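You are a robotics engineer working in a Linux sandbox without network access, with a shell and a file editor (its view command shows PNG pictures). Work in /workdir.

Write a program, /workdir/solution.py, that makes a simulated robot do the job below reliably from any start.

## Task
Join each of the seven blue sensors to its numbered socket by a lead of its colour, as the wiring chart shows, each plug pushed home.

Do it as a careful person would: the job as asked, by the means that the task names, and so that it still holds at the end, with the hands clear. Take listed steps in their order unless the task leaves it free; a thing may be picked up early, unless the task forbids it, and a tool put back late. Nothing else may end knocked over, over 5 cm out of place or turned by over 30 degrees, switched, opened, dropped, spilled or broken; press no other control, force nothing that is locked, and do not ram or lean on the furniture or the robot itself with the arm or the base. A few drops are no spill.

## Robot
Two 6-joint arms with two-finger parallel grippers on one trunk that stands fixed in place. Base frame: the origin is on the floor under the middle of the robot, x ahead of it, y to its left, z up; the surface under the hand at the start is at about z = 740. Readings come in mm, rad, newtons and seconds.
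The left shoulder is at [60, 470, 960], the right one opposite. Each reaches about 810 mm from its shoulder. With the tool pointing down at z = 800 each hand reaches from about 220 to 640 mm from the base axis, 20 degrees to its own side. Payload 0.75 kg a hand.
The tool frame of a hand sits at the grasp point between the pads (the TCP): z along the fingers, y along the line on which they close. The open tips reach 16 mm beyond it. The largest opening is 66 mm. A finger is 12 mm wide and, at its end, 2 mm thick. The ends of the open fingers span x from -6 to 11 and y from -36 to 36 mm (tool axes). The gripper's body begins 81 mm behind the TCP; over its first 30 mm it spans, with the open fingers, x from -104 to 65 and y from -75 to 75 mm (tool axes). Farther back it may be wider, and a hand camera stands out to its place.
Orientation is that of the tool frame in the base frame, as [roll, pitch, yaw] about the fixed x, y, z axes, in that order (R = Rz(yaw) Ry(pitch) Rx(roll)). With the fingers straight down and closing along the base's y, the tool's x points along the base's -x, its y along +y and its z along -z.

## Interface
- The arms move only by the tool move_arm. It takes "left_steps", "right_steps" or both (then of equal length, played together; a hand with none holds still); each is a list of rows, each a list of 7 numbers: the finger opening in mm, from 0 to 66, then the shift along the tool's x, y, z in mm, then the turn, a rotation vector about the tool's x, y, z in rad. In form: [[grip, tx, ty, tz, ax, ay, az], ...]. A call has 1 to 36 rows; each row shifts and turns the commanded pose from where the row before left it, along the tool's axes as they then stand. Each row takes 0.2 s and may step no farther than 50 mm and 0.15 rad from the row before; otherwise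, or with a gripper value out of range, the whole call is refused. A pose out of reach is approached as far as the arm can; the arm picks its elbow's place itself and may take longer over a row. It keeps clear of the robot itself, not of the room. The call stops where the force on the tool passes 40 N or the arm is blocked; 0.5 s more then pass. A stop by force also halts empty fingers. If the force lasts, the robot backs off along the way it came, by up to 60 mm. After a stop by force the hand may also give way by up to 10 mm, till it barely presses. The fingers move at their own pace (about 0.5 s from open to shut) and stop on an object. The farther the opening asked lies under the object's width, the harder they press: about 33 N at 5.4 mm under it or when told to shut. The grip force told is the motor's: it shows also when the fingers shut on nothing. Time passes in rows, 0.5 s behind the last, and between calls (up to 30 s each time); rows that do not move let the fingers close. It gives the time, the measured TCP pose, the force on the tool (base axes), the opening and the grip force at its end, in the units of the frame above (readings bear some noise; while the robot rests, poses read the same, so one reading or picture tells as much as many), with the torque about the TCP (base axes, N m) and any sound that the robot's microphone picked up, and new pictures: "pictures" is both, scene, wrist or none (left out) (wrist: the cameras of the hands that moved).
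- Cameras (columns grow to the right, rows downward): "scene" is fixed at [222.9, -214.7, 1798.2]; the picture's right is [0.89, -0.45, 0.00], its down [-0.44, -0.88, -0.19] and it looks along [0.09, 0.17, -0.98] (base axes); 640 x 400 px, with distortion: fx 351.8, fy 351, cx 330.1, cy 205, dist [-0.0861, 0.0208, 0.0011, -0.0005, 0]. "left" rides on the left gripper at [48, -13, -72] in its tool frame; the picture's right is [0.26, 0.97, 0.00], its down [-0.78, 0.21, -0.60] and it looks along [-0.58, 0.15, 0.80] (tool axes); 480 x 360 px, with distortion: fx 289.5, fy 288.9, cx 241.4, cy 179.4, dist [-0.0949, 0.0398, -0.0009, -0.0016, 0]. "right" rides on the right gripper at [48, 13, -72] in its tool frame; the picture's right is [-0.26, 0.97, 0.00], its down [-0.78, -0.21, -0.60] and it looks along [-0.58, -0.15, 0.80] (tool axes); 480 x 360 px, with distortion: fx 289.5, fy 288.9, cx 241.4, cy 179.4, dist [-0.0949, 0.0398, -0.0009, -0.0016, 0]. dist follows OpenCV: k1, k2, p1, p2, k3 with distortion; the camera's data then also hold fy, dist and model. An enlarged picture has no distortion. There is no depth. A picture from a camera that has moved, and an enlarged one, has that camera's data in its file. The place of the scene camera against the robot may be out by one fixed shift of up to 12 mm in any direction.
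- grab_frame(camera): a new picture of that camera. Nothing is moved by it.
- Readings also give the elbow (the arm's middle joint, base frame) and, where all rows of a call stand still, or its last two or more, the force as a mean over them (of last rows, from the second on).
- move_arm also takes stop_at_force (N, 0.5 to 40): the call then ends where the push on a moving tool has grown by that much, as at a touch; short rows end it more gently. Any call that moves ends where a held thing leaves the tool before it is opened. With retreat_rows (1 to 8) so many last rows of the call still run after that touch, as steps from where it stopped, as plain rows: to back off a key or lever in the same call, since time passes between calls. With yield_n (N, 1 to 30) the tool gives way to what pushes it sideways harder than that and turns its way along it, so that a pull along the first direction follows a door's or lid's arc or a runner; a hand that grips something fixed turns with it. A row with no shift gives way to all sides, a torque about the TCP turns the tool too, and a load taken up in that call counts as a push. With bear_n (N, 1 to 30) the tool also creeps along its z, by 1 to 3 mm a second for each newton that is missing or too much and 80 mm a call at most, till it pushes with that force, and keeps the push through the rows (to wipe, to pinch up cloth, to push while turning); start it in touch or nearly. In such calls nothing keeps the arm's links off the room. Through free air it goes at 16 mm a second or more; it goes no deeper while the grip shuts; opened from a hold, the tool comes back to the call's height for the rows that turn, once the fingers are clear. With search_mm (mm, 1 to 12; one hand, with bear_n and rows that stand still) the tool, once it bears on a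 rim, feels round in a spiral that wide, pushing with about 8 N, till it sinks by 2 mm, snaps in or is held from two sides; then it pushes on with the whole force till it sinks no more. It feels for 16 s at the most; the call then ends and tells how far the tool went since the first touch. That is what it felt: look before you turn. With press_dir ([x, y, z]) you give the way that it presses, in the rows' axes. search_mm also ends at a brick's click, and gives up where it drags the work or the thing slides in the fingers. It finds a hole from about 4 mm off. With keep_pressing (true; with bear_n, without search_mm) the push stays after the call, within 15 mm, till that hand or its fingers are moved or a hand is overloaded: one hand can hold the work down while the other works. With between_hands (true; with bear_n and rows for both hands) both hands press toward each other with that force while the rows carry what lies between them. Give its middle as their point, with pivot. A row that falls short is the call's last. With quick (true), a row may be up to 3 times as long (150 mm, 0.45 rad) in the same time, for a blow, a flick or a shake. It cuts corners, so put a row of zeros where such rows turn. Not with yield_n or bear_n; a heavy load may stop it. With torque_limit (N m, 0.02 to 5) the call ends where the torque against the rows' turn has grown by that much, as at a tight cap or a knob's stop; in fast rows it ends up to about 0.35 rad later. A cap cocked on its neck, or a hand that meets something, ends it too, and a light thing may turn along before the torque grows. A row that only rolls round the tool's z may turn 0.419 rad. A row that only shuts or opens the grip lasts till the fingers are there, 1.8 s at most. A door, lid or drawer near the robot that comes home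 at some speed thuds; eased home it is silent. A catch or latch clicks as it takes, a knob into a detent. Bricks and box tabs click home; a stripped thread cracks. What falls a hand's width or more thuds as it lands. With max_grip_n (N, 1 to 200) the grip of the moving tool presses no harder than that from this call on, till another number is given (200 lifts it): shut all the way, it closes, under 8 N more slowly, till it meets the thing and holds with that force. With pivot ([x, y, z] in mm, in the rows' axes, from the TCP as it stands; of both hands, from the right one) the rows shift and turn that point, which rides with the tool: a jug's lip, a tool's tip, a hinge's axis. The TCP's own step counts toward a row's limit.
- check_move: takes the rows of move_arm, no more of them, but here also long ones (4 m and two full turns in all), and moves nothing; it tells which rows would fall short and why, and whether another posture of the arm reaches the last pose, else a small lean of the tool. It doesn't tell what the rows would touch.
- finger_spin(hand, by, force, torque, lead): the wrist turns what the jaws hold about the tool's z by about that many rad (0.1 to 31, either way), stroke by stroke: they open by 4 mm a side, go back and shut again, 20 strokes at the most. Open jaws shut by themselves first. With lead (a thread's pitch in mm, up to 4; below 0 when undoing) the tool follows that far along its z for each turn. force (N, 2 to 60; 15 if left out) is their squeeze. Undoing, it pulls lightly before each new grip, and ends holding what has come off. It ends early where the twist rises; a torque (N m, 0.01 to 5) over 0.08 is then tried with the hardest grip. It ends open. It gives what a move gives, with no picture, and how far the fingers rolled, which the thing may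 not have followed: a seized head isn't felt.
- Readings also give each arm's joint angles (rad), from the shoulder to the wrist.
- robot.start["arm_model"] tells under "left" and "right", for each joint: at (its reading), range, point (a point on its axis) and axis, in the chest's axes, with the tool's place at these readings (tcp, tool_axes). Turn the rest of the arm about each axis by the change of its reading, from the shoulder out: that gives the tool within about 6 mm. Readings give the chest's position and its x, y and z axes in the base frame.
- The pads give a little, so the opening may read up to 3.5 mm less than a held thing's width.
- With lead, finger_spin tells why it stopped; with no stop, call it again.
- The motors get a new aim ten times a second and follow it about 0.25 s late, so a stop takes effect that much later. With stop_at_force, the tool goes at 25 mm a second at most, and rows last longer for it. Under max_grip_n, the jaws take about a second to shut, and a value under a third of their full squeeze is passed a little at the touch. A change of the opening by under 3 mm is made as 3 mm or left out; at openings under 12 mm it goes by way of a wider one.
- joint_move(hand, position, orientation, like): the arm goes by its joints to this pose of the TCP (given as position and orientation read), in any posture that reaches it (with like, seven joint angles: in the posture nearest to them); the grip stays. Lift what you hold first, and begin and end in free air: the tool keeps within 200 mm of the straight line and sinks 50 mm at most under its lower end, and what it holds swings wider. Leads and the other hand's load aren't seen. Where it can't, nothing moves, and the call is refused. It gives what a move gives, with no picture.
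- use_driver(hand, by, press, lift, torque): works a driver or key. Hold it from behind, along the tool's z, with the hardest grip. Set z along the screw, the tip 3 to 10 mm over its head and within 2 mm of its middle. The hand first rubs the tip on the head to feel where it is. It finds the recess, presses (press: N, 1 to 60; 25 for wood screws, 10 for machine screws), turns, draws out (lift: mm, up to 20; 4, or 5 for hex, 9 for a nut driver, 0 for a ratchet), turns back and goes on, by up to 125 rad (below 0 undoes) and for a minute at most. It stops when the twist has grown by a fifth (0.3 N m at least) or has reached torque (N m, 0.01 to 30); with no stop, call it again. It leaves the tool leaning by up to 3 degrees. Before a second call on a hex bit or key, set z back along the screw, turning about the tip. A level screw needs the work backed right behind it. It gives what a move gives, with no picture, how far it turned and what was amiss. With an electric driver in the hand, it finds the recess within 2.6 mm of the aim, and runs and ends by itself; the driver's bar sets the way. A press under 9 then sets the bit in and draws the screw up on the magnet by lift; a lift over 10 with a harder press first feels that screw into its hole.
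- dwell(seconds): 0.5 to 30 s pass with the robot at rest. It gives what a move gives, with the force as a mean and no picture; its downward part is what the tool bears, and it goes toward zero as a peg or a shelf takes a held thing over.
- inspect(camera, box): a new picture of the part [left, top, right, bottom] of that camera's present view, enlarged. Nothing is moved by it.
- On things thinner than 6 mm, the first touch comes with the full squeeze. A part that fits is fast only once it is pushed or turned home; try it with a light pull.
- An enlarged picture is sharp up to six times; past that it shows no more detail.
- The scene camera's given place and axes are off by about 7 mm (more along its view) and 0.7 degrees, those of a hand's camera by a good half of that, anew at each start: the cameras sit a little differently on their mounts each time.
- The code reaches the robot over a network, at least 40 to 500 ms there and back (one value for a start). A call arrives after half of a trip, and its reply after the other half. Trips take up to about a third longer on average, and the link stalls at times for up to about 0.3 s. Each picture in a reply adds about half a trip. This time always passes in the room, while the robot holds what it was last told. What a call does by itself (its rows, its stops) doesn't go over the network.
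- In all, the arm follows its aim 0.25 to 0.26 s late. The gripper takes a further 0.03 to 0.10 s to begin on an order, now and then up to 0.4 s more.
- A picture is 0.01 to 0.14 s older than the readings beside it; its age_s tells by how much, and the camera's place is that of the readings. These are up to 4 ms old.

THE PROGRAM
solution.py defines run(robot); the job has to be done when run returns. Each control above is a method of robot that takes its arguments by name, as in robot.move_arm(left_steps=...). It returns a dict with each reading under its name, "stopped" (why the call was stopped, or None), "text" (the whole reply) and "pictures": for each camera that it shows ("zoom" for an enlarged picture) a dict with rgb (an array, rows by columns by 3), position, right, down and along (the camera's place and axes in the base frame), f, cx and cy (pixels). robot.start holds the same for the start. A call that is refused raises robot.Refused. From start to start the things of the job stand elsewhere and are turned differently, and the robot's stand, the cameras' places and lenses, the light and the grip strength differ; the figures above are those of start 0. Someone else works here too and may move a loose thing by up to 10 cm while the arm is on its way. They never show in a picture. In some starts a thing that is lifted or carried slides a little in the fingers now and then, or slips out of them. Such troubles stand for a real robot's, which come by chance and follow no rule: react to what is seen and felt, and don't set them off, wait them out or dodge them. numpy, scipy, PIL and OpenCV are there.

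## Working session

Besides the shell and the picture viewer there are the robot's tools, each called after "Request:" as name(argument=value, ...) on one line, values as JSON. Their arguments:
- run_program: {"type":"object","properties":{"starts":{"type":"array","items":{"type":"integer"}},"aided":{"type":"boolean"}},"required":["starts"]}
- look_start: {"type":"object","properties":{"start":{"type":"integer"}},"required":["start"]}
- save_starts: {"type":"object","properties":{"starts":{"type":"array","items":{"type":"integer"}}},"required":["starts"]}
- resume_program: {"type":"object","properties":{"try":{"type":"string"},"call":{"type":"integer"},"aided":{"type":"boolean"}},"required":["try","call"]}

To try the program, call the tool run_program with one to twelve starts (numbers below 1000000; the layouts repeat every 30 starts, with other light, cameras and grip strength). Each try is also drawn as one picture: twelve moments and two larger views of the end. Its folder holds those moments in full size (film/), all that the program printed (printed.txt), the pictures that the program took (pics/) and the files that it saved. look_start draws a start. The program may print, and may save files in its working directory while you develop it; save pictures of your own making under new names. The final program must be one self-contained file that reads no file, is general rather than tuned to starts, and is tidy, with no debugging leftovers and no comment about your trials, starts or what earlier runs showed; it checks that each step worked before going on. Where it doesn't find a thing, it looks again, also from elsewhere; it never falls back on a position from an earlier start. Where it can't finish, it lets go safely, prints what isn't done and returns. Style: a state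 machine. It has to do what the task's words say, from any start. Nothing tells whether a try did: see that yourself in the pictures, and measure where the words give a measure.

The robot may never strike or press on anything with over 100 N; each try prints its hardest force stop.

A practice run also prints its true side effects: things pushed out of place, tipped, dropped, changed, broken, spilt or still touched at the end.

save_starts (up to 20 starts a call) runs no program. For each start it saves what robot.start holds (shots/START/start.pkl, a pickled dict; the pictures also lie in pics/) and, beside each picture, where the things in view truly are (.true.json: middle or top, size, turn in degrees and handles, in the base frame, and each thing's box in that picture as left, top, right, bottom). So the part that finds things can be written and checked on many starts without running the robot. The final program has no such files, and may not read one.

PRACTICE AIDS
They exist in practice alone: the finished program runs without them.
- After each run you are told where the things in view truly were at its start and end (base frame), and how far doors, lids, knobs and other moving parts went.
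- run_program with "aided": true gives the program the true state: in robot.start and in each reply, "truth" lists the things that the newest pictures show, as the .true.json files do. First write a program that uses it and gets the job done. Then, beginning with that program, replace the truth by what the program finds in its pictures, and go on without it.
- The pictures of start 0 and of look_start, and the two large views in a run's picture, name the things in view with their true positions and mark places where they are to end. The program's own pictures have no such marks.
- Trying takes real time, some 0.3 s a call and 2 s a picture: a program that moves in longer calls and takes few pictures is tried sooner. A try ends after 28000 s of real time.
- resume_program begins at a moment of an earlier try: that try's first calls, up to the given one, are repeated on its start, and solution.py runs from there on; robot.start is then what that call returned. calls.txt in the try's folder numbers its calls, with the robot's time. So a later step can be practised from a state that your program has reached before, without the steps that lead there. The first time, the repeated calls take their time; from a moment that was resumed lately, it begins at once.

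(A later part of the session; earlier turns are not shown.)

```bash
cd /workdir && cat src/j_job.py
```

```text
# ---------------------------------------------------------------- the job

class Job:
    """A state machine: each state is a method that returns the name of the next one.

    For each lead the main hand gets one plug and the helping hand the cable by the other plug. The
    main hand plugs in at the sensor, takes the other plug over and plugs it into the socket."""

    def __init__(self, robot):
        self.rig = Rig(robot)
        self.wiring, self.done = None, []
        self.sensor = self.main = self.helper = self.keeper = self.pick = None
        self.half_done = False  # the sensor's plug is in, the socket's is not
        self.setbacks, self.tried = [], []

    def run(self, state="find_panel"):
        while state:
            checkpoint(self, state)  #D
            try:
                state = getattr(self, state)()
            except (Setback, self.rig.robot.Refused, np.linalg.LinAlgError, cv2.error) as trouble:
                print(f"{state}: {trouble}")
                setback(self, trouble)  #D
                self.setbacks.append(state)
                state = "recover" if len(self.setbacks) < 14 and self.setbacks.count("choose_lead") < 3 else "give_up"

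    # ---- getting to know the place

    def find_panel(self):
        rig = self.rig
        for arm in rig.arms:
            rig.swing(arm, rig.READY)
            rig.swing(arm, arm.parking)
        if panel := spot_panel(rig.picture()):
            panel, pose, count = fit_panel(rig.close_up(None, panel.world([0, 0, SOCKET_TOP]), 190), panel)
            log("panel", panel.p, panel.yaw, count)  #D
            if count > 200:
                rig.panel, (rig.scene.p, rig.scene.R) = panel, pose
                return "calibrate"
        for arm in rig.arms:
            rig.look_at(arm, BENCH_MIDDLE, 15, 0, 450)
            rig.panel = spot_panel(rig.picture(arm))
            rig.park(arm)
            if rig.panel:
                return "calibrate"
        raise Setback("the panel isn't seen")

    def calibrate(self):
        rig = self.rig
        bench = rig.panel.world(lattice(np.array([0, 0, TABLE]), np.eye(3)[:2], (200, 280), (10, 10)))
        bench = bench[rig.panel.distance(bench) > 60]
        for arm in rig.arms:
            lights = []
            for outlook in ((15, 0, 400), (45, 10, 270), (90, 25, 250), (40, 40, 200), (-15, 30, 220)):
                rig.look_at(arm, rig.panel.world([0, 0, 785]), *outlook)
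                if view := rig.sight(arm, 120):
                    pixels = view.project(bench)
                    lights.append(sample(view.rgb, pixels[view.inside(pixels) & (pixels[:, 1] < view.c[1])]))
            rig.park(arm)
            if len(lights) < 3:
                raise Setback(f"the {arm.hand} camera doesn't make out the panel")
            arm.light = np.median(np.vstack(lights), axis=0)
        return "read_chart"

    def read_chart(self):
        """What the scene camera doesn't show of the chart and the labels, the hands' cameras do."""
        rig, panel, reader = self.rig, self.rig.panel, Reader()
        rig.chart = spot_chart(rig.picture(), panel)
        if rig.chart:
            table = rig.chart.world(lattice(np.array([0, 120]), np.eye(2), (200, 118), (10, 10)))
            reader.add_chart(rig.chart, rig.cover(table, 3.0))
        labels = panel.world(HOLES[:, None] + lattice(np.array([-22, 0, 0]), np.eye(3)[:2], (9, 22), (9, 5)))
        reader.add_labels(panel, rig.cover(labels.reshape(-1, 3), 6.0))
        for arm in rig.arms:
            if not reader.wiring():
                self.read_with(arm, reader)
        self.wiring = reader.wiring()
        if not self.wiring:
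            raise Setback("the chart can't be read")
        log("wiring", "".join(f"{self.wiring[k][0][0]}{self.wiring[k][1] + 1}" for k in range(7)))  #D
        self.setbacks.clear()
        return "choose_lead"

    def read_with(self, arm, reader):
        rig, panel = self.rig, self.rig.panel
        azimuth = 15 + 10 * (len(self.setbacks) % 3)
        for x in (-50, 25):
            rig.look_at(arm, panel.world([x, 0, 785]), azimuth - 10, 10, 330)
            if rig.sight(arm):
                reader.add_labels(panel, rig.free_half(arm))
        for height in (130, 60, 200):
            point = (rig.chart or Chart(*panel.world([170, 0, 0])[:2], panel.yaw)).world([0, height])
            rig.look_at(arm, point, azimuth, 40, 600)
            if chart := spot_chart(rig.picture(arm), panel):
                rig.chart = rig.chart or chart
                reader.add_chart(chart, rig.free_half(arm))
        rig.park(arm)

    # ---- choosing the next lead

    def hole_azimuth(self, arm, hole):
        """The cost of pushing a plug into a hole with an arm, and the best direction to come from."""
        held, costs = Plug("", [27, 0, 27], [-0.82, 0, -0.57]), []
        choices = (0, 10, 20, -10, 28) if hole < 7 else (85, 75, 65, 58)
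        for choice in choices:
            azimuth = arm.side * choice * DEGREE
            poses = [upright(held, self.rig.panel.holes[hole] + UP * z, azimuth) for z in (-12, 60)]
            cost = max(awkwardness(arm.joints(pose)) for pose in poses)
            costs.append((cost + 0.002 * (choice - choices[0]) ** 2, azimuth))
        return min(costs)

    def effort(self, arm, sensor):
        return self.hole_azimuth(arm, 7 + sensor)[0] + self.hole_azimuth(arm, self.wiring[sensor][1])[0]

    def next_sensors(self, done):
        """The sensors that may come next, with their arms and costs. A hand comes at a sensor over its
        empty neighbours, so the row is filled from within outward."""
        left, right = self.rig.arms
        if done:
            return [(arm, k, 0.0) for arm, k in ((left, min(done) - 1), (right, max(done) + 1)) if 0 <= k < 7]
        costs = [[self.effort(arm, k) for k in range(7)] for arm in (left, right)]
        return [(arm, k, sum(costs[0][:k]) + sum(costs[1][k + 1:]) + costs[a][k])
                for a, arm in enumerate((left, right)) for k in range(7)]

    def surveys(self):
        """Plans of the bench: from the scene camera, and then part by part from the hands' cameras."""
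        rig, y = self.rig, self.rig.panel.p[1]
        low, high = np.array([170, y - 540]), np.array([750, y + 540])
        area = lattice(np.r_[(low + high) / 2, PLUG_LEVEL], np.eye(3)[:2], (high - low) / 2 - 15, (15, 15))
        yield Survey(rig.cover(area, 3.0), low, high)
        for arm in rig.arms:
            for x, lean in ((290, -10), (390, 0), (490, 5), (590, 10)):
                rig.look_at(arm, np.array([x, y - arm.side * 260, TABLE]), 0, lean, 430)
                yield Survey(rig.free_half(arm), low, high)
            rig.park(arm)

    def options(self, survey):
        """Ways to go on, each with its cost, main hand, sensor and pick. A lead that is lifted from
        under another drags that along, which is worst near the bench's front edge; so the cost looks
        ahead for an order that avoids this."""
        rig, done = self.rig, frozenset(self.done)

        def in_view(plug):
            sight = np.linspace(plug.at(25.0), survey.p, 60)
            return min(rig.panel.distance(sight).min(), rig.chart.distance(sight).min()) > 3

        leads = frozenset(survey.leads([plug for plug in survey.plugs if in_view(plug)]))

        @functools.cache
        def drag(lead, other):
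            return survey.drag(lead, other) * (3 if course(*other)[:, 0].mean() < self.row[0] - 60 else 1)

        def tangle(lead, sensor, done, leads):
            return sum(drag(lead, other) for other in leads) + ahead(done | {sensor}, leads - {lead})

        @functools.cache
        def ahead(done, leads):
            return min((tangle(lead, k, done, leads) for _, k, _ in self.next_sensors(done) for lead in leads
                        if lead[0].colour == self.wiring[k][0]), default=0)

        sensors = self.next_sensors(done)
        for lead, arm, grip in itertools.product(leads, rig.arms, (BY_PLUG, BY_CABLE)):
            fitting = [option for option in sensors if self.wiring[option[1]][0] == lead[0].colour]
            for plug in lead if fitting else ():
                if not (pick := best_pick(rig, survey, plug, arm, grip)):
                    continue
                pick.cost += 60 * max(0.75 - plug.score, 0)
                pick.cost += sum(5 if old.grip is grip else 2 for old in self.tried
                                 if np.linalg.norm(old.plug.tip - plug.tip) < 20)
                if any(drag(lead, other) for other in leads):
                    pick.entangled = arm.side * (course(*lead)[:, 1].mean() - self.row[1]) < 0
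                    pick.cost += 4 * (not pick.entangled)
                for main, sensor, effort in fitting:
                    swap = (arm is main) != (grip is BY_PLUG)
                    yield pick.cost + effort + 3 * swap + tangle(lead, sensor, done, leads), main, sensor, pick
        log("leads", *[f"{l[0].colour[0]}{len(l)}" + "".join(f"<{t[0].colour[0]}{drag(l, t)}" for t in leads if drag(l, t)) for l in leads])  #D

    def choose_lead(self):
        rig = self.rig
        for arm in rig.arms:
            rig.park(arm)
        if len(self.done) == 7:
            if rig.pops:
                print("Not done for sure: a plug was heard to come out again")
            return None
        best = None
        for survey in self.surveys():
            found = min(self.options(survey), key=lambda option: option[0], default=None)
            if found and np.isfinite(found[0]) and (not best or found[3].cost < best[3].cost - 3):
                best = found
            keepsurvey(survey, best or (np.inf,))  #D
            if best and best[3].cost < 16 and best[3].plug.score > 0.7:
                break
        if not best:
            raise Setback("no lead of the next colour is within reach")
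        _, self.main, self.sensor, self.pick = best
        self.helper = rig.other(self.main)
        k = self.pick  #D
        log("CHOSE", self.sensor, self.main.hand, round(best[0], 1), round(k.cost, 1), "E" * int(k.entangled), k.arm.hand, k.grip.place, k.plug.colour, k.plug.tip, np.degrees([k.angle, k.skew, k.tilt]), round(k.opening), round(k.finger_room(rig.panel)))  #D
        return "pick_up"

    # ---- getting a lead into both hands

    def pick_up(self):
        rig, pick, arm = self.rig, self.pick, self.pick.arm
        rig.park(rig.other(arm))
        self.tried.append(pick)
        arm.opening = 44.0
        rig.travel(arm, pick.pose(LOOK_HEIGHT))
        plug = rig.find_plug(arm, pick.plug, (16, 16, 0), 0.25, lying=True)
        if plug is None:
            raise Setback("the plug isn't where it lay")
        pick.plug, arm.opening = plug, pick.opening
        if pick.finger_room(rig.panel) < -2:
            raise Setback("the plug lies too near the panel for this grip")
        for height in (20, 7):
            rig.go({arm: pick.pose(height)}, 100)
            rig.settle(arm, pick.pose(height), (1.2, 1.0), tries=5)
        rig.go({arm: pick.pose()}, 60)
        log("down", arm.pose[0] - pick.pose()[0])  #D
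        rig.shut_on(arm, pick.grip, pick.gripped(), gently=True)
        rig.go({arm: arm.placed(arm.reading[0] + 70 * UP)}, 100)
        rig.measure_held(arm)
        self.keeper = arm
        return "draw_out" if pick.entangled else "hang_lead"

    def draw_out(self):
        """Draws a lead low over the bench, away from the panel and the front edge, so that what it
        drags along ends on the open bench."""
        arm = self.keeper
        x, y = arm.reading[0][0], self.row[1] - arm.side * 360
        behind = np.clip(x, self.row[0] + 70, 560)
        self.rig.go({arm: arm.placed([(x + behind) / 2, y, 900])}, 80)
        self.rig.go({arm: arm.placed([behind, y, 950])}, 80)
        return "hang_lead"

    @property
    def row(self):
        """The middle of the row of sockets."""
        return self.rig.panel.holes[3]

    @property
    def front(self):
        """The x of the place in front of the panel where leads pass from hand to hand."""
        return np.clip(280, self.row[0] - 105, self.row[0] - 80)

    def offer(self, arm):
        """The posture in which an arm lets its lead hang free. The cable leaves the fingers the way
        that it will later run, which keeps the lead from getting twisted."""
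        if arm.grip is BY_CABLE:
            x, R = -45, leaning(arm.side * 90 * DEGREE, 95 * DEGREE, -1) @ rot(2, arm.side * 70 * DEGREE)
        else:
            x, R = 50, leaning(arm.side * 60 * DEGREE, 55 * DEGREE) @ rot(2, -arm.side * 90 * DEGREE)
        postures = (arm.joints((np.array([self.front + x - back, 0, 1270]), R)) for back in range(0, 160, 10))
        return self.rig.reach(arm, next((q for q in postures if q is not None and q[2] > 0.45), None))

    def hang_lead(self):
        """The keeping hand lifts the lead till it hangs free, and takes it round the finished leads
        to the front of the panel. The other hand lets go of it."""
        rig, keeper, other = self.rig, self.keeper, self.rig.other(self.keeper)
        offer = self.offer(keeper)
        if other.grip:
            rig.go({arm: arm.placed([self.front, -arm.side * 140, 1060]) for arm in rig.arms}, 100)
            low = upright(other.held, np.array([self.front, -other.side * 30, 900]), other.side * 90 * DEGREE)
            rig.go({keeper: offer, other: low}, 100)
            overview(rig)  #D
            rig.let_go(other, 120)
        else:
            x, y, z = keeper.reading[0]
            if z < 1000:
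                rig.go({keeper: keeper.placed([np.clip(x, 300, 560), y, 1040], offer)}, 120)
                rig.go({keeper: keeper.placed([np.clip(x, 300, 560), y, 1270], offer)}, 40, smooth=True)
                if self.pick.entangled: dump("t", rig.picture())  #D
                if self.done and x > self.row[0] - 40 and abs(y - self.row[1]) > 170:
                    beside = self.row[1] + np.clip(y - self.row[1], -260, 260)
                    rig.go({keeper: keeper.placed([max(self.front + 20, 300), beside, 1270], offer)}, 70, smooth=True)
            rig.go({keeper: offer}, 70, smooth=True)
        return "take_hanging"

    def watch(self, arm, guess, reaches):
        """The pose of a hanging plug, when it has stopped swinging."""
        before, misses = None, 0
        for _ in range(14):
            plug = self.rig.find_plug(arm, guess, np.add(reaches, 10 * misses), 0.4 + 0.1 * misses)
            if plug:  #D
                log("watch", now(), plug.at(31.0), plug.axis, round(plug.score, 2), plug.at(31.0) - self.rig.other(arm).pose[0])  #D
            if plug and before and np.linalg.norm(plug.at(31.0) - before.at(31.0)) < 3:
                return plug
            misses += plug is None
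            if misses > 4:
                break
            self.rig.call("dwell", seconds=4.0 if before else 0.5)
            self.rig.check_grips()
            before = plug
        raise Setback("the hanging plug isn't seen at rest")

    def take(self, arm, grip, guess, azimuths, angle, reaches):
        """Takes a plug that hangs near a guess, once it hangs still; by choice from the first azimuth."""
        rig, angle = self.rig, angle * DEGREE

        def outlook(azimuth, share):
            toward = heading(arm.side * azimuth * DEGREE)
            gripping = grip.pose(Plug(guess.colour, guess.tip, UP), toward, angle, 5.0)
            sight = gripping[1] @ unit([-0.36, 0.08 * -arm.side, 1]) * (140 + share * 1.6 * reaches[0])
            pose = guess.at(25.0) - sight - gripping[1] @ arm.mount[0], gripping[1]
            strain = awkwardness(arm.joints(pose)) + awkwardness(arm.joints(gripping))
            return 0.2 * strain + abs(azimuth - azimuths[0]) / 15 + 2 * (1 - share), toward, pose

        _, toward, pose = min(itertools.starmap(outlook, itertools.product(azimuths, (1, 0.6))),
                              key=lambda option: option[0])
        log("take", round(_, 1), toward)  #D
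        arm.opening = 44.0
        rig.travel(arm, pose)
        plug = self.watch(arm, guess, reaches)
        pose = grip.pose(plug, toward, angle, 5.0)
        rig.go({arm: moved(pose, -45 * pose[1][:, 2])}, 100)
        plug = self.watch(arm, plug, (10, 8, 15))
        pose = grip.pose(plug, toward, angle, 5.0)
        rig.go({arm: pose}, 80)
        rig.settle(arm, pose, (1.5, 1.5), tries=4)
        rig.shut_on(arm, grip, plug)
        rig.measure_held(arm)

    def take_hanging(self):
        keeper, arm = self.keeper, self.rig.other(self.keeper)
        top = keeper.held.carried(keeper.pose)
        guess = Plug(top.colour, np.r_[top.at(keeper.grip.place + 50)[:2], keeper.pose[0][2] - CABLE_LENGTH], UP)
        if arm is self.main:
            self.take(arm, BY_PLUG, guess, (35, 20, 50, 5, 65), 57, (55, 35, 50))
        else:
            self.take(arm, BY_CABLE, guess, (90, 75, 105, 60), 80, (55, 35, 50))
        if (keeper is self.main) == (keeper.grip is BY_PLUG):
            return "plug_sensor"
        self.keeper = arm
        return "hang_lead"

    # ---- plugging in

    def work_at(self, hole, escort=lambda back: {}):
        return HoleWork(self.rig, self.main, hole, self.hole_azimuth(self.main, hole)[1], escort)

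    def holding(self, place):
        """The pose in which the helping hand holds the lead by its cable at a place."""
        poses = [(np.array(place, float), leaning(self.helper.side * a * DEGREE, 80 * DEGREE, -1)) for a in (90, 80, 70)]
        return min(poses, key=lambda pose: awkwardness(self.helper.joints(pose)))

    def plug_sensor(self):
        """The helping hand keeps the cable ahead of the other one's fingers."""
        rig, main, helper = self.rig, self.main, self.helper

        def near(x, y, z):
            return rig.panel.holes[7 + self.sensor] + [x, main.side * y, z]

        work = self.work_at(7 + self.sensor, lambda back: {helper: self.holding(near(-140, 150 - 0.4 * back, 180))})
        for ours, facing, theirs in ((near(-190, -50, 180), main.side * 60 * DEGREE, near(-210, 120, 330)),
                                     (near(-25, -120, 180), work.azimuth, near(-140, 100, 240))):
            rig.go({main: upright(main.held, ours, facing), helper: self.holding(theirs)}, 100)
        overview(rig)  #D
        work.insert()
        self.half_done = True
        rig.let_go(main, 110)
        rig.go({main: main.placed(main.reading[0] + [-30, -main.side * 50, 100])}, 100)
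        return "hand_over"

    @property
    def passing_place(self):
        """Where the cable's free end is held for the main hand while the other end is in the sensor."""
        top = self.rig.panel.holes[7 + self.sensor] + 44 * UP
        y = -self.main.side * np.clip(-self.main.side * top[1], -60, 150)
        return np.array([top[0] - 200, y, top[2] + np.sqrt(max(265 ** 2 - 200 ** 2 - (y - top[1]) ** 2, 130 ** 2))])

    def hand_over(self):
        rig, main, helper, place = self.rig, self.main, self.helper, self.passing_place
        waiting = place - 35 * UP - 130 * heading(main.side * 35 * DEGREE)
        rig.travel(main, (waiting, leaning(main.side * 20 * DEGREE, 55 * DEGREE)))
        rig.go({helper: self.holding(place)}, 100)
        self.take(main, BY_PLUG, helper.held.carried(helper.pose), (20, 35, 50), 58, (14, 12, 15))
        return "plug_socket"

    def hand_back(self):
        """The helping hand takes the cable again, so that the main hand can take the plug anew."""
        rig, main, helper = self.rig, self.main, self.helper
        rig.go({main: upright(main.held, self.passing_place - BY_CABLE.place * UP, main.side * 20 * DEGREE)}, 100)
        main.held.score = 0.3
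        rig.measure_held(main)
        plug = main.held.carried(main.pose)
        pose = BY_CABLE.pose(plug, self.holding(self.passing_place)[1][:, 2], 80 * DEGREE, 3.0)
        helper.opening = 28.0
        rig.travel(helper, moved(pose, -110 * pose[1][:, 2]))
        rig.go({helper: pose}, 60)
        rig.settle(helper, pose, (1.5, 1.5), tries=4)
        rig.shut_on(helper, BY_CABLE, plug)
        rig.let_go(main, 110)
        return "hand_over"

    def plug_socket(self):
        rig, main = self.rig, self.main
        if self.helper.grip:
            rig.let_go(self.helper, 120)
        rig.park(self.helper)
        self.work_at(self.wiring[self.sensor][1]).insert()
        self.done.append(self.sensor)
        self.half_done, self.setbacks, self.tried = False, [], []
        rig.let_go(main, 110)
        rig.go({main: main.placed(main.reading[0] + [-20, 0, 100])}, 100)
        overview(rig)  #D
        return "choose_lead"

    # ---- setbacks

    def recover(self):
        """Goes on from what the hands hold now. A step is tried twice before the lead is begun anew."""
        rig = self.rig
        failed = next((state for state in reversed(self.setbacks) if state != "recover"), None)
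        for arm in rig.arms:
            if arm.grip and not arm.holds and (arm.gap < 1 or rig.other(arm).holds or arm.pose[0][2] < 860):
                rig.let_go(arm, 40)
            if arm.pose[0][2] < 880:
                rig.go({arm: arm.placed(np.r_[arm.reading[0][:2], 940])}, 60)
            if arm.adrift:
                rig.swing(arm, arm.q)
        if not self.wiring:
            return failed
        holders = [arm for arm in (self.helper, self.main) if arm and arm.grip]
        again = self.setbacks.count(failed) % 2 and all(arm.holds for arm in holders)
        if self.half_done:
            if holders and all(arm.holds for arm in holders) and self.setbacks.count(failed) < 4:
                if not self.main.grip:
                    return "hand_over"
                return "hand_back" if failed == "plug_socket" and not self.helper.grip else "plug_socket"
            for arm in holders:
                rig.let_go(arm, 120)
            return "unplug"
        if not holders:
            return "choose_lead"
        self.keeper = holders[0]
        return "hang_lead" if again or len(holders) == 2 else "lay_down"

    def unplug(self):
        """Takes a lead whose other end has got away by the plug that is in the sensor."""
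        rig, main = self.rig, self.main
        rig.park(self.helper)
        if self.work_at(7 + self.sensor).unplug(self.wiring[self.sensor][0]):
            self.half_done, self.keeper = False, main
            return "hang_lead"
        self.half_done = False
        return "choose_lead"

    def lay_down(self):
        """Lays the lead out on the bench: where it lay, or else in front of the panel."""
        rig, arm = self.rig, self.keeper
        arm.grip = None
        if arm is self.pick.arm:
            (place, R), behind = self.pick.pose(), 130 * self.pick.gripped().axis
        else:
            place, R = np.array([self.front + 20, -arm.side * 150, TABLE + 15]), leaning(arm.side * 45 * DEGREE, 0)
            behind = np.array([0, arm.side * 150, 0])
        q = rig.reach(arm, (place + 15 * UP, R))
        for height, share, wrist in ((500, 1, None), (330, 1, None), (200, 0.3, q), (70, 0, q), (15, 0, q)):
            rig.go({arm: arm.placed(place + share * behind + height * UP, wrist)}, 70)
        rig.let_go(arm, 90)
        return "choose_lead"

    def give_up(self):
        rig = self.rig
        for arm in rig.arms:
            with contextlib.suppress(Setback, rig.robot.Refused):
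                if arm.grip and not self.half_done and not rig.other(arm).grip:
                    self.keeper = arm
                    self.lay_down()
                elif arm.grip:
                    rig.let_go(arm, 120)
                rig.park(arm)
        print("Not done: the leads of the sensors", [k + 1 for k in range(7) if k not in self.done], "from the left")


def run(robot):
    Job(robot).run()
```

```bash
cd /workdir && cat src/f_arm.py src/g_rig.py
```

```text
# ---------------------------------------------------------------- the arms

# Balls (x, y, z, radius) that fill the hand behind the fingers' ends, in tool axes.
HAND_BALLS = np.array([[x, y, -97, 19] for x in (-12, 12) for y in (-58, -20, 20, 58)]
                      + [[0, -17, -52, 17], [0, 17, -52, 17], [50, 0, -92, 16], [-48, 0, -108, 20],
                         [-83, -8, -100, 22], [-83, 8, -100, 22], [0, 0, -140, 36], [0, 0, -195, 38]], float)
# Balls that fill a finger, with y counted from its pad.
FINGER_BALLS = np.array([[2.5, -3, 12, 7], [2, 2.5, -5, 9], [0, 7.5, -25, 13], [0, 12.5, -45, 17]])
DESK_FRONT, DESK_TOP = 182.0, 835.0


def jacobian(hand, q):
    pose = forward(hand, q)
    return np.stack([pose_change(pose, forward(hand, q + s)) / 1e-5 for s in 1e-5 * np.eye(6)], 1)


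def with_tool_at(hand, q, place):
    """Joint angles with the wrist as in q that put the tool at a place, or as near as they can."""
    q = q.copy()
    for _ in range(12):
        p = forward(hand, q)[0]
        if np.linalg.norm(place - p) < 0.05:
            break
        J = np.stack([(forward(hand, q + s)[0] - p) / 1e-4 for s in 1e-4 * np.eye(6)[:3]], 1)
        q[:3] += np.clip(np.linalg.solve(J.T @ J + 200 * np.eye(3), J.T @ (place - p)), -0.3, 0.3)
        q[:3] = np.clip(q[:3], JOINT_LOW[:3] + 0.03, JOINT_HIGH[:3] - 0.03)
    return q


def box_distance(points, low, high):
    d = np.maximum(np.asarray(low) - points, points - np.asarray(high))
    return np.linalg.norm(np.maximum(d, 0), axis=-1) + np.minimum(d.max(-1), 0)


class Arm:
    """One arm. It is steered in joint angles, each led by what friction and sag hold it back."""

    DRAG = np.array([1.8, 12.0, 6.5, 2.0, 3.0, 2.0]) * 1e-3
    SAG = np.array([0.0, 15.0, 5.0, 2.0, -1.0, 0.0]) * 1e-3
    FINE = np.array([0.5, 0.7, 0.8, 3.0, 2.0, 4.0]) * 1e-3
    STIFFNESS = np.array([55.0, 350.0, 300.0, 100.0, 48.0, 13.0]) * 1e3

    def __init__(self, start, hand, calibration):
        self.hand, self.side, self.calibration = hand, SIDE[hand], calibration
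        self.take(start)
        self.told, self.opening = self.reading, 66.0
        self.lead = np.stack([-self.DRAG, self.DRAG]) - self.SAG
        view, (p, R) = View(start["pictures"][hand]), forward(hand, self.q)
        self.lens, self.mount = view, (R.T @ (view.p - p), R.T @ view.R)
        self.light = np.median(view.rgb[:len(view.rgb) // 2], axis=(0, 1))
        self.grip = self.held = self.parking = None
        self.adrift = False  # a stop has left the told pose unknown

    def take(self, reply):
        def value(name):
            return np.array(reply[f"{self.hand}_{name}"], float)

        self.reading = value("position"), Rotation.from_euler("xyz", value("orientation")).as_matrix()
        self.q = self.merged(np.delete(value("joint angles"), 2), self.reading)
        self.force, self.gap = value("contact_force"), float(value("finger_gap"))

    def merged(self, q, pose):
        """The joint angles that best agree with a reading of them and one of the tool's pose."""
        weights = 5e-4 / np.array([0.15, 0.15, 0.15, 8e-4, 8e-4, 8e-4])
        J = jacobian(self.hand, q) * weights[:, None]
        gap = pose_change(forward(self.hand, q), pose) * weights
        return q + np.linalg.solve(J.T @ J + np.eye(6), J.T @ gap)

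    @property
    def parked(self):
        return abs(self.q - self.parking).max() < 0.2

    @property
    def holds(self):
        return self.grip is not None and self.grip.gaps[0] < self.gap < self.grip.gaps[1]

    @property
    def pose(self):
        return self.calibration.tool(self.hand, self.q)

    @property
    def camera(self):
        return self.calibration.camera(self.hand, self.q, self.mount)

    def joints(self, pose):
        """Joint angles for a pose, or None if it is out of reach."""
        q = self.calibration.joints(self.hand, *pose)
        return q if q is not None and (q > JOINT_LOW + 0.02).all() and (q < JOINT_HIGH - 0.02).all() else None

    def placed(self, place, q=None):
        """Joint angles that take the tool to a place, with the wrist as it is, or as in q."""
        return with_tool_at(self.hand, self.q if q is None else q, np.array(place, float))

    def balls(self, q):
        """Middles and radii of balls that fill the hand and the forearm."""
        p, R = self.calibration.tool(self.hand, q)
        elbow = shoulder(self.hand) + rot(2, self.side * q[0]) @ rot(1, q[1]) @ UPPER_ARM
        forearm = np.linspace(elbow, p - R[:, 2] * HAND_LENGTH, 7)[:-1]
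        return np.vstack([p + HAND_BALLS[:, :3] @ R.T, forearm]), np.r_[HAND_BALLS[:, 3], [36.0] * 6]

    def way(self, start, end, shares):
        """Joint angles on the way on which the tool goes straight and the wrist's joints turn evenly."""
        a, b = forward(self.hand, start)[0], forward(self.hand, end)[0]
        return [with_tool_at(self.hand, start + (end - start) * s, a + (b - a) * s) for s in shares]

    def led(self, q, way):
        share = 0.5 + 0.5 * np.clip(way / self.FINE, -1, 1) ** 3
        return q + self.lead[0] * (1 - share) + self.lead[1] * share

    def learn_lead(self, goal, way):
        miss = np.clip(goal - self.q, -0.008, 0.008) * np.array([0.6, 0.7, 0.7, 0.2, 0.3, 0.2])
        self.lead[0] += miss * np.where(way < 0, 1, 0.5)
        self.lead[1] += miss * np.where(way > 0, 1, 0.5)


class Grip:
    """A way to hold a lead: the place (mm from the plug's tip), whether the tip points to the hand
    camera's side (1) or away from it (-1), and the finger gaps that show it to be held."""

    def __init__(self, place, sign, gaps):
        self.place, self.sign, self.gaps = place, sign, gaps

    def pose(self, plug, toward, angle, depth):
        """The tool pose with the fingers coming along toward, at an angle to the plug's tip."""
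        across = unit(toward - (toward @ plug.axis) * plug.axis)
        z = np.sin(angle) * across - np.cos(angle) * plug.axis
        x = -self.sign * (np.sin(angle) * plug.axis + np.cos(angle) * across)
        R = np.stack([x, np.cross(z, x), z], 1)
        return plug.at(self.place) - R @ [2.5, 0, depth], R


BY_PLUG = Grip(31.0, 1, (9.5, 16.5))
BY_CABLE = Grip(66.0, -1, (1.0, 7.0))


# ---------------------------------------------------------------- moving and looking

class Setback(Exception):
    """A step did not work out."""


class Rig:
    """Both arms and the cameras, with what is known of the things that the arms must keep off."""

    READY = np.array([0.45, -0.17, 1.65, 0.0, 1.68, 0.0])

    def __init__(self, robot):
        self.robot, self.calibration = robot, Calibration()
        self.arms = [Arm(robot.start, hand, self.calibration) for hand in HANDS]
        self.scene = View(robot.start["pictures"]["scene"])
        self.panel = self.chart = None
        self.heard, self.pops = "", 0
        for arm in self.arms:
            behind, outward = np.r_[2.3, self.READY[1:]], np.r_[-1.0, self.READY[1:]]
            arm.parking = outward if self.hides(arm, behind) > self.hides(arm, outward) + 0.1 else behind

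    def hides(self, arm, q):
        """The share of the bench that an arm in a posture would hide from the scene camera."""
        middles, radii = arm.balls(q)
        rays = unit(lattice(BENCH_MIDDLE, np.eye(3)[:2], (280, 500), (40, 40)) - self.scene.p)
        ways = middles - self.scene.p
        near = np.linalg.norm(np.cross(ways[:, None], rays), axis=2) < radii[:, None] + 20
        return (near & (ways @ rays.T > 0)).any(0).mean()

    def other(self, arm):
        return self.arms[1 - self.arms.index(arm)]

    def call(self, control, **arguments):
        reply = getattr(self.robot, control)(**arguments)
        for arm in self.arms:
            arm.take(reply)
        sound = " ".join(line for line in reply["text"].splitlines() if line.startswith("heard"))
        self.heard += sound
        self.pops += "pop" in sound
        return reply

    def play(self, aims, **options):
        """Takes each arm through its list of aims, given as joint angles or as told poses."""
        rows, told = {arm: [] for arm in aims}, {arm: arm.told for arm in aims}
        for step in zip(*aims.values()):
            poses = {arm: aim if isinstance(aim, tuple) else forward(arm.hand, aim) for arm, aim in zip(aims, step)}
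            sizes = [np.linalg.norm(pose_change(told[arm], pose).reshape(2, 3), axis=1) for arm, pose in poses.items()]
            for left in range(1 + int((np.array(sizes) / [48, 0.145]).max()), 0, -1):
                for arm, pose in poses.items():
                    p, R = told[arm]
                    shift, turning = pose_change(told[arm], pose).reshape(2, 3) @ R / left
                    shift, turning = shift.round(1), turning.round(3)  # the steps that the robot takes
                    rows[arm].append([arm.opening, *shift.tolist(), *turning.tolist()])
                    told[arm] = p + R @ shift, R @ turn(turning)
        for k in range(0, max(map(len, rows.values())), 36):
            steps = {arm.hand + "_steps": rows[arm][k:k + 36] for arm in rows}
            reply = self.call("move_arm", **steps, **options)
            if reply["stopped"]:
                for arm in aims:
                    arm.told, arm.adrift = arm.reading, True
                raise Setback(f"the arm was stopped ({reply['stopped']})")
        for arm in aims:
            arm.told = told[arm]
        self.check_grips()

    def check_grips(self):
        for arm in self.arms:
            if arm.grip and not arm.holds:
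                raise Setback(f"the {arm.hand} hand doesn't hold the lead")

    def reach(self, arm, goal):
        """Joint angles for a goal that is given as a pose or as joint angles."""
        q = arm.joints(goal) if isinstance(goal, tuple) else goal
        if q is None:
            raise Setback(f"the {arm.hand} arm can't reach there")
        return q

    def go(self, goals, speed=150.0, smooth=False):
        """Moves arms straight to their goals, together; smoothly, for a hanging lead's sake."""
        ends = {arm: self.reach(arm, goal) for arm, goal in goals.items()}
        seconds = max(max(np.linalg.norm(forward(arm.hand, q)[0] - arm.reading[0]) / speed,
                          abs(q - arm.q).max() * 300 / speed) for arm, q in ends.items())
        count = int(np.clip(seconds / 0.2, 21, 36)) if smooth else 1 + int(seconds / 0.2)
        shares = np.arange(1, count + 1) / count
        if smooth:
            shares -= np.sin(2 * np.pi * shares) / (2 * np.pi)
        aims = {}
        for arm, q in ends.items():
            way = arm.way(arm.q, q, shares[:-1]) + [q]
            aims[arm] = [arm.led(b, b - a) for a, b in zip([arm.q] + way, way)]
        self.play(aims)

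    def clearance(self, arm, q):
        """How far the arm stays from the bench, the desk, the panel, the chart and the other arm."""
        middles, radii = arm.balls(q)
        others, their_radii = self.other(arm).balls(self.other(arm).q)
        gaps = [middles[:, 2] - TABLE, box_distance(middles, (-300, -650, 0), (DESK_FRONT, 650, DESK_TOP)),
                (np.linalg.norm(middles[:, None] - others, axis=2) - their_radii).min(1)]
        gaps += [thing.distance(middles) for thing in (self.panel, self.chart) if thing]
        return (np.min(gaps, axis=0) - radii).min()

    def travel(self, arm, goal):
        """Moves an empty hand to a goal, by a way that keeps clear of things."""
        end = self.reach(arm, goal)
        if arm.parked:
            self.swing(arm, self.READY)
        a, b = arm.reading[0], forward(arm.hand, end)[0]
        wanted = min(self.clearance(arm, arm.q) - 3, self.clearance(arm, end) - 3, 25)
        best = None
        for level, aside in ((0, 0), (950, 0), (1050, 0), (1050, 120), (1150, 120), (1100, 240)):
            stops = [arm.q, end]
            if level:
                shift = np.array([0, -arm.side * aside, 0])
                stops[1:1] = [arm.placed(np.r_[p[:2], max(p[2], level)] + shift, q) for q, p in ((arm.q, a), (end, b))]
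            room = min(self.clearance(arm, q) for pair in zip(stops, stops[1:])
                       for q in arm.way(*pair, np.linspace(0, 1, 9)))
            if best is None or room > best[0]:
                best = room, stops
            if room >= wanted:
                break
        for q in best[1][1:]:
            if abs(q - arm.q).max() > 0.03 or q is end:
                self.go({arm: q})

    def swing(self, arm, q):
        """A joint move through free air, after which the told pose is known exactly."""
        p, R = forward(arm.hand, q)
        reply = self.call("joint_move", hand=arm.hand, position=p.tolist(), like=np.insert(q, 2, 0).tolist(),
                          orientation=Rotation.from_matrix(R).as_euler("xyz").tolist())
        arm.adrift = bool(reply["stopped"])
        arm.told = arm.reading if arm.adrift else (p, R)
        if arm.adrift:
            raise Setback(f"the arm was stopped ({reply['stopped']})")

    def look_at(self, arm, point, azimuth, lean, distance):
        """Brings a point into the half of the hand camera's picture that the fingers leave free."""
        R = leaning(arm.side * azimuth * DEGREE, lean * DEGREE)
        place = point - R @ (unit(arm.mount[1] @ [0, -0.36, 1]) * distance + arm.mount[0])
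        for _ in range(30):
            q = arm.joints((place, R))
            if q is not None and q[2] > 0.5:
                break
            place = place + 10 * unit((shoulder(arm.hand) + [200, 0, 0] - place) * [1, 1, 0])
        arm.opening = 8.0
        self.travel(arm, (place, R))

    def park(self, arm):
        """Takes an arm out of the way of the other one and of the scene camera."""
        if not arm.parked:
            self.travel(arm, self.READY)
            self.swing(arm, arm.parking)

    def creep(self, arm, pose):
        """A short move that also learns how far each joint has to be led."""
        goal = self.reach(arm, pose)
        way = goal - arm.q
        self.play({arm: [arm.led(goal, way)]})
        arm.learn_lead(goal, way)

    def settle(self, arm, pose, within, point=(0, 0, 0), tries=8):
        """Creeps up to a pose, till a point of the tool is within these distances (level, height)."""
        for _ in range(tries):
            p, R = arm.pose
            miss = p + R @ point - pose[0] - pose[1] @ point
            if np.hypot(*miss[:2]) < within[0] and abs(miss[2]) < within[1]:
                return
            self.creep(arm, pose)

    def peck(self, arm, told):
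        """Lifts the tool and lets it down to a told pose, always by the same way, so that the
        joints' friction holds it back alike each time."""
        across = unit(np.cross(UP, told[0] - shoulder(arm.hand)))
        way = np.array([(4, 34), (9, 35), (8, 28), (5, 22), (2.5, 16), (0, 10), (0, 5), (0, 0)]) @ [across, UP]
        raised = inverse(arm.hand, *told) - [0, 0.045, 0, 0, 0, 0]
        self.play({arm: [raised] + [moved(told, shift) for shift in way]})

    def press(self, arm, told, force):
        """Aims beyond a told pose by as much as makes the tool push with this force."""
        J = jacobian(arm.hand, arm.q)
        aim = nudged(told, J @ (J[:3].T @ force / arm.STIFFNESS))
        self.play({arm: [aim, aim]})

    def set_fingers(self, arm, opening, grip=None, force=200):
        arm.opening, arm.grip = float(opening), grip
        self.play({arm: [arm.told]}, max_grip_n=force)

    def shut_on(self, arm, grip, plug, gently=False):
        """Grips a lead; gently and with the joints eased, where the fingers may brush something fixed."""
        if gently:
            self.play({arm: [arm.led(arm.q, 0)]})
            self.set_fingers(arm, 0, force=7)
        arm.held = Plug(plug.colour, plug.tip, plug.axis).seen_from(arm.pose)
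        self.set_fingers(arm, 0, grip)
        log("shut", arm.hand, arm.gap, arm.held.tip, arm.held.axis)  #D

    def let_go(self, arm, back):
        arm.held = None
        self.set_fingers(arm, 28)
        p, R = arm.reading
        self.go({arm: arm.placed(p - back * R[:, 2])}, 100)

    def picture(self, arm=None, corner=None, zoom=1.0):
        """A picture from an arm's camera or the scene camera, or the part from a corner on, enlarged."""
        lens, name = (arm.lens, arm.hand) if arm else (self.scene, "scene")
        if zoom < 1.1:
            view = View(self.robot.grab_frame(camera=name)["pictures"][name])
        else:
            size = lens.size / zoom
            corner = np.clip(corner, 0, lens.size - size)
            box = np.round(np.r_[corner, corner + size]).astype(int).tolist()
            view = View(self.robot.inspect(camera=name, box=box)["pictures"]["zoom"])
        if arm:
            R = view.R @ arm.mount[1].T
            arm.q = arm.merged(arm.q, (view.p - R @ arm.mount[0], R))
        view.p, view.R = arm.camera if arm else (self.scene.p, self.scene.R)
        return view

    def close_up(self, arm, point, radius):
        """A picture of all that lies within a radius of a point."""
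        lens, pose = (arm.lens, arm.camera) if arm else (self.scene, (self.scene.p, self.scene.R))
        pixels = lens.project(point + radius * np.vstack([pose[1].T[:2], -pose[1].T[:2]]), pose)
        zoom = min((lens.size / np.ptp(pixels, axis=0)).min(), 6.0)
        return self.picture(arm, (pixels.min(0) + pixels.max(0) - lens.size / zoom) / 2, zoom)

    def cover(self, points, zoom):
        """Enlarged scene pictures that together show all these points."""
        views, size = [], self.scene.size / zoom
        pixels = self.scene.project(points)
        pixels = pixels[self.scene.inside(pixels, 3)]
        while len(pixels):
            first = pixels[pixels[:, 0].argmin()]
            corners = np.clip(first - 3 - np.outer(np.linspace(0, 1, 9), [0, size[1] - 6]), 0, self.scene.size - size)
            shown = (abs(pixels - corners[:, None] - size / 2) <= size / 2 - 2).all(2)
            k = shown.sum(1).argmax()
            views.append(self.picture(None, corners[k], zoom))
            pixels = pixels[~shown[k]]
        return views

    def free_half(self, arm):
        """Two enlarged pictures that show what lies beyond a hand's fingers, with these painted out."""
        views = [self.picture(arm, (share * arm.lens.size[0], 0), 2.0) for share in (0, 0.5)]
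        for view in views:
            tips = view.project(arm.pose[0] + 16 * arm.pose[1][:, 2])
            wedge = tips + [[-60, -50], [60, -50], [600, 170], [-600, 170]]
            view.rgb = cv2.fillConvexPoly(view.rgb.copy(), wedge.astype(np.int32), arm.light.tolist())
        return views

    def sight(self, arm, enough=45):
        """Corrects the calibration by an arm's picture of the panel. Returns the picture with the
        camera's pose as the picture itself tells it, or None if it doesn't show the panel."""
        view = self.picture(arm)
        J, spread = self.calibration.spread(arm.hand, arm.q, arm.mount)
        fit = PanelFit(view, self.panel, spread + np.diag(np.r_[[1.5] * 3, [0.006] * 3] ** 2))
        d, _, count = fit.best()
        log("sight", arm.hand, count, d * DEG)  #D
        keepsight(view, d, count >= enough, arm)  #D
        if count < enough:
            return None
        held = arm.held and arm.held.carried(arm.pose).seen_from(arm.camera)
        self.calibration.learn(J, spread, *fit_pose(view, spread, *fit.edges(d, 2), 0.6, d)[:2])
        arm.held = held and held.carried(arm.camera).seen_from(arm.pose)
        view.p, view.R = nudged((view.p, view.R), d)
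        return view

    def find_plug(self, arm, guess, reaches, swing, lying=False, held=False):
        """Looks for a plug near a guess with an arm's camera. The reaches are sideways, along the plug
        and toward the camera. Returns None if it isn't there."""
        middle = guess.at(31.0)
        view = self.close_up(arm, guess.at(24.0), max(reaches[0] + 20, reaches[1] + 32))
        distance = np.linalg.norm(middle - view.p)
        front = UP if lying else unit(np.cross(guess.axis, np.cross(view.p - middle, guess.axis)))
        side = unit(np.cross(front, guess.axis))
        middles = lattice(middle, (side, guess.axis, front if lying else unit(view.p - middle)), reaches,
                          (1.5, 2.0, 0.08 * distance))
        axes = unit(lattice(guess.axis, (side, front), (0.1, swing) if held else (swing, 0), (0.12, 0.2)))
        spread = np.diag([16.0, 16.0, 4.0]) if lying else 0.06 * distance
        best = None
        for exposure in (1.0, 1.5, 0.7):
            finder = PlugFinder(view, exposure * arm.light, view.f[0] / distance)
            for rough in finder.best(guess.colour, middles, axes, 3, held):
                if best and best.score > 0.55:
                    break
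                plug = fit_plug(view, rough, rough, spread, 0.25)
                plug.score *= finder.scores(plug.colour, plug.tip[None], plug.axis[None], held)[0]
                log("   cand", exposure, round(rough.score, 2), round(plug.score, 2), plug.at(31.0) - middle, plug.axis)  #D
                if plug.score > (best.score if best else 0.2):
                    best = plug
            if best and best.score > 0.55:
                break
        if best and lying:  # its shadow can make a dark plug look larger, and so nearer
            sight = best.at(31.0) - view.p
            best.tip -= sight / sight[2] * max(best.at(31.0)[2] - PLUG_LEVEL - 2 - 25 * abs(best.axis[2]), 0)
        keep(view, guess, best, arm.light)  #D
        return best

    def measure_held(self, arm):
        """Looks how the plug sits in the fingers. A poor view doesn't overrule a better one."""
        if arm.grip is not BY_PLUG:
            return
        for reaches, swing in (((3, 8, 6), 0.3), ((3, 16, 12), 0.9)):
            known = arm.held.carried(arm.pose)
            if plug := self.find_plug(arm, known, reaches, swing, held=True):
                change = max(np.linalg.norm(plug.at(along) - known.at(along)) for along in (0.0, 40.0))
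                if plug.score >= max(min(known.score, 0.65), min(0.2 + 0.1 * change, 0.55)):
                    arm.held = plug.seen_from(arm.pose)
            log("held", arm.hand, arm.gap, arm.held.tip, arm.held.axis, plug and round(plug.score, 2) or 0)  #D
            if arm.held.score > 0.45:
                break
```

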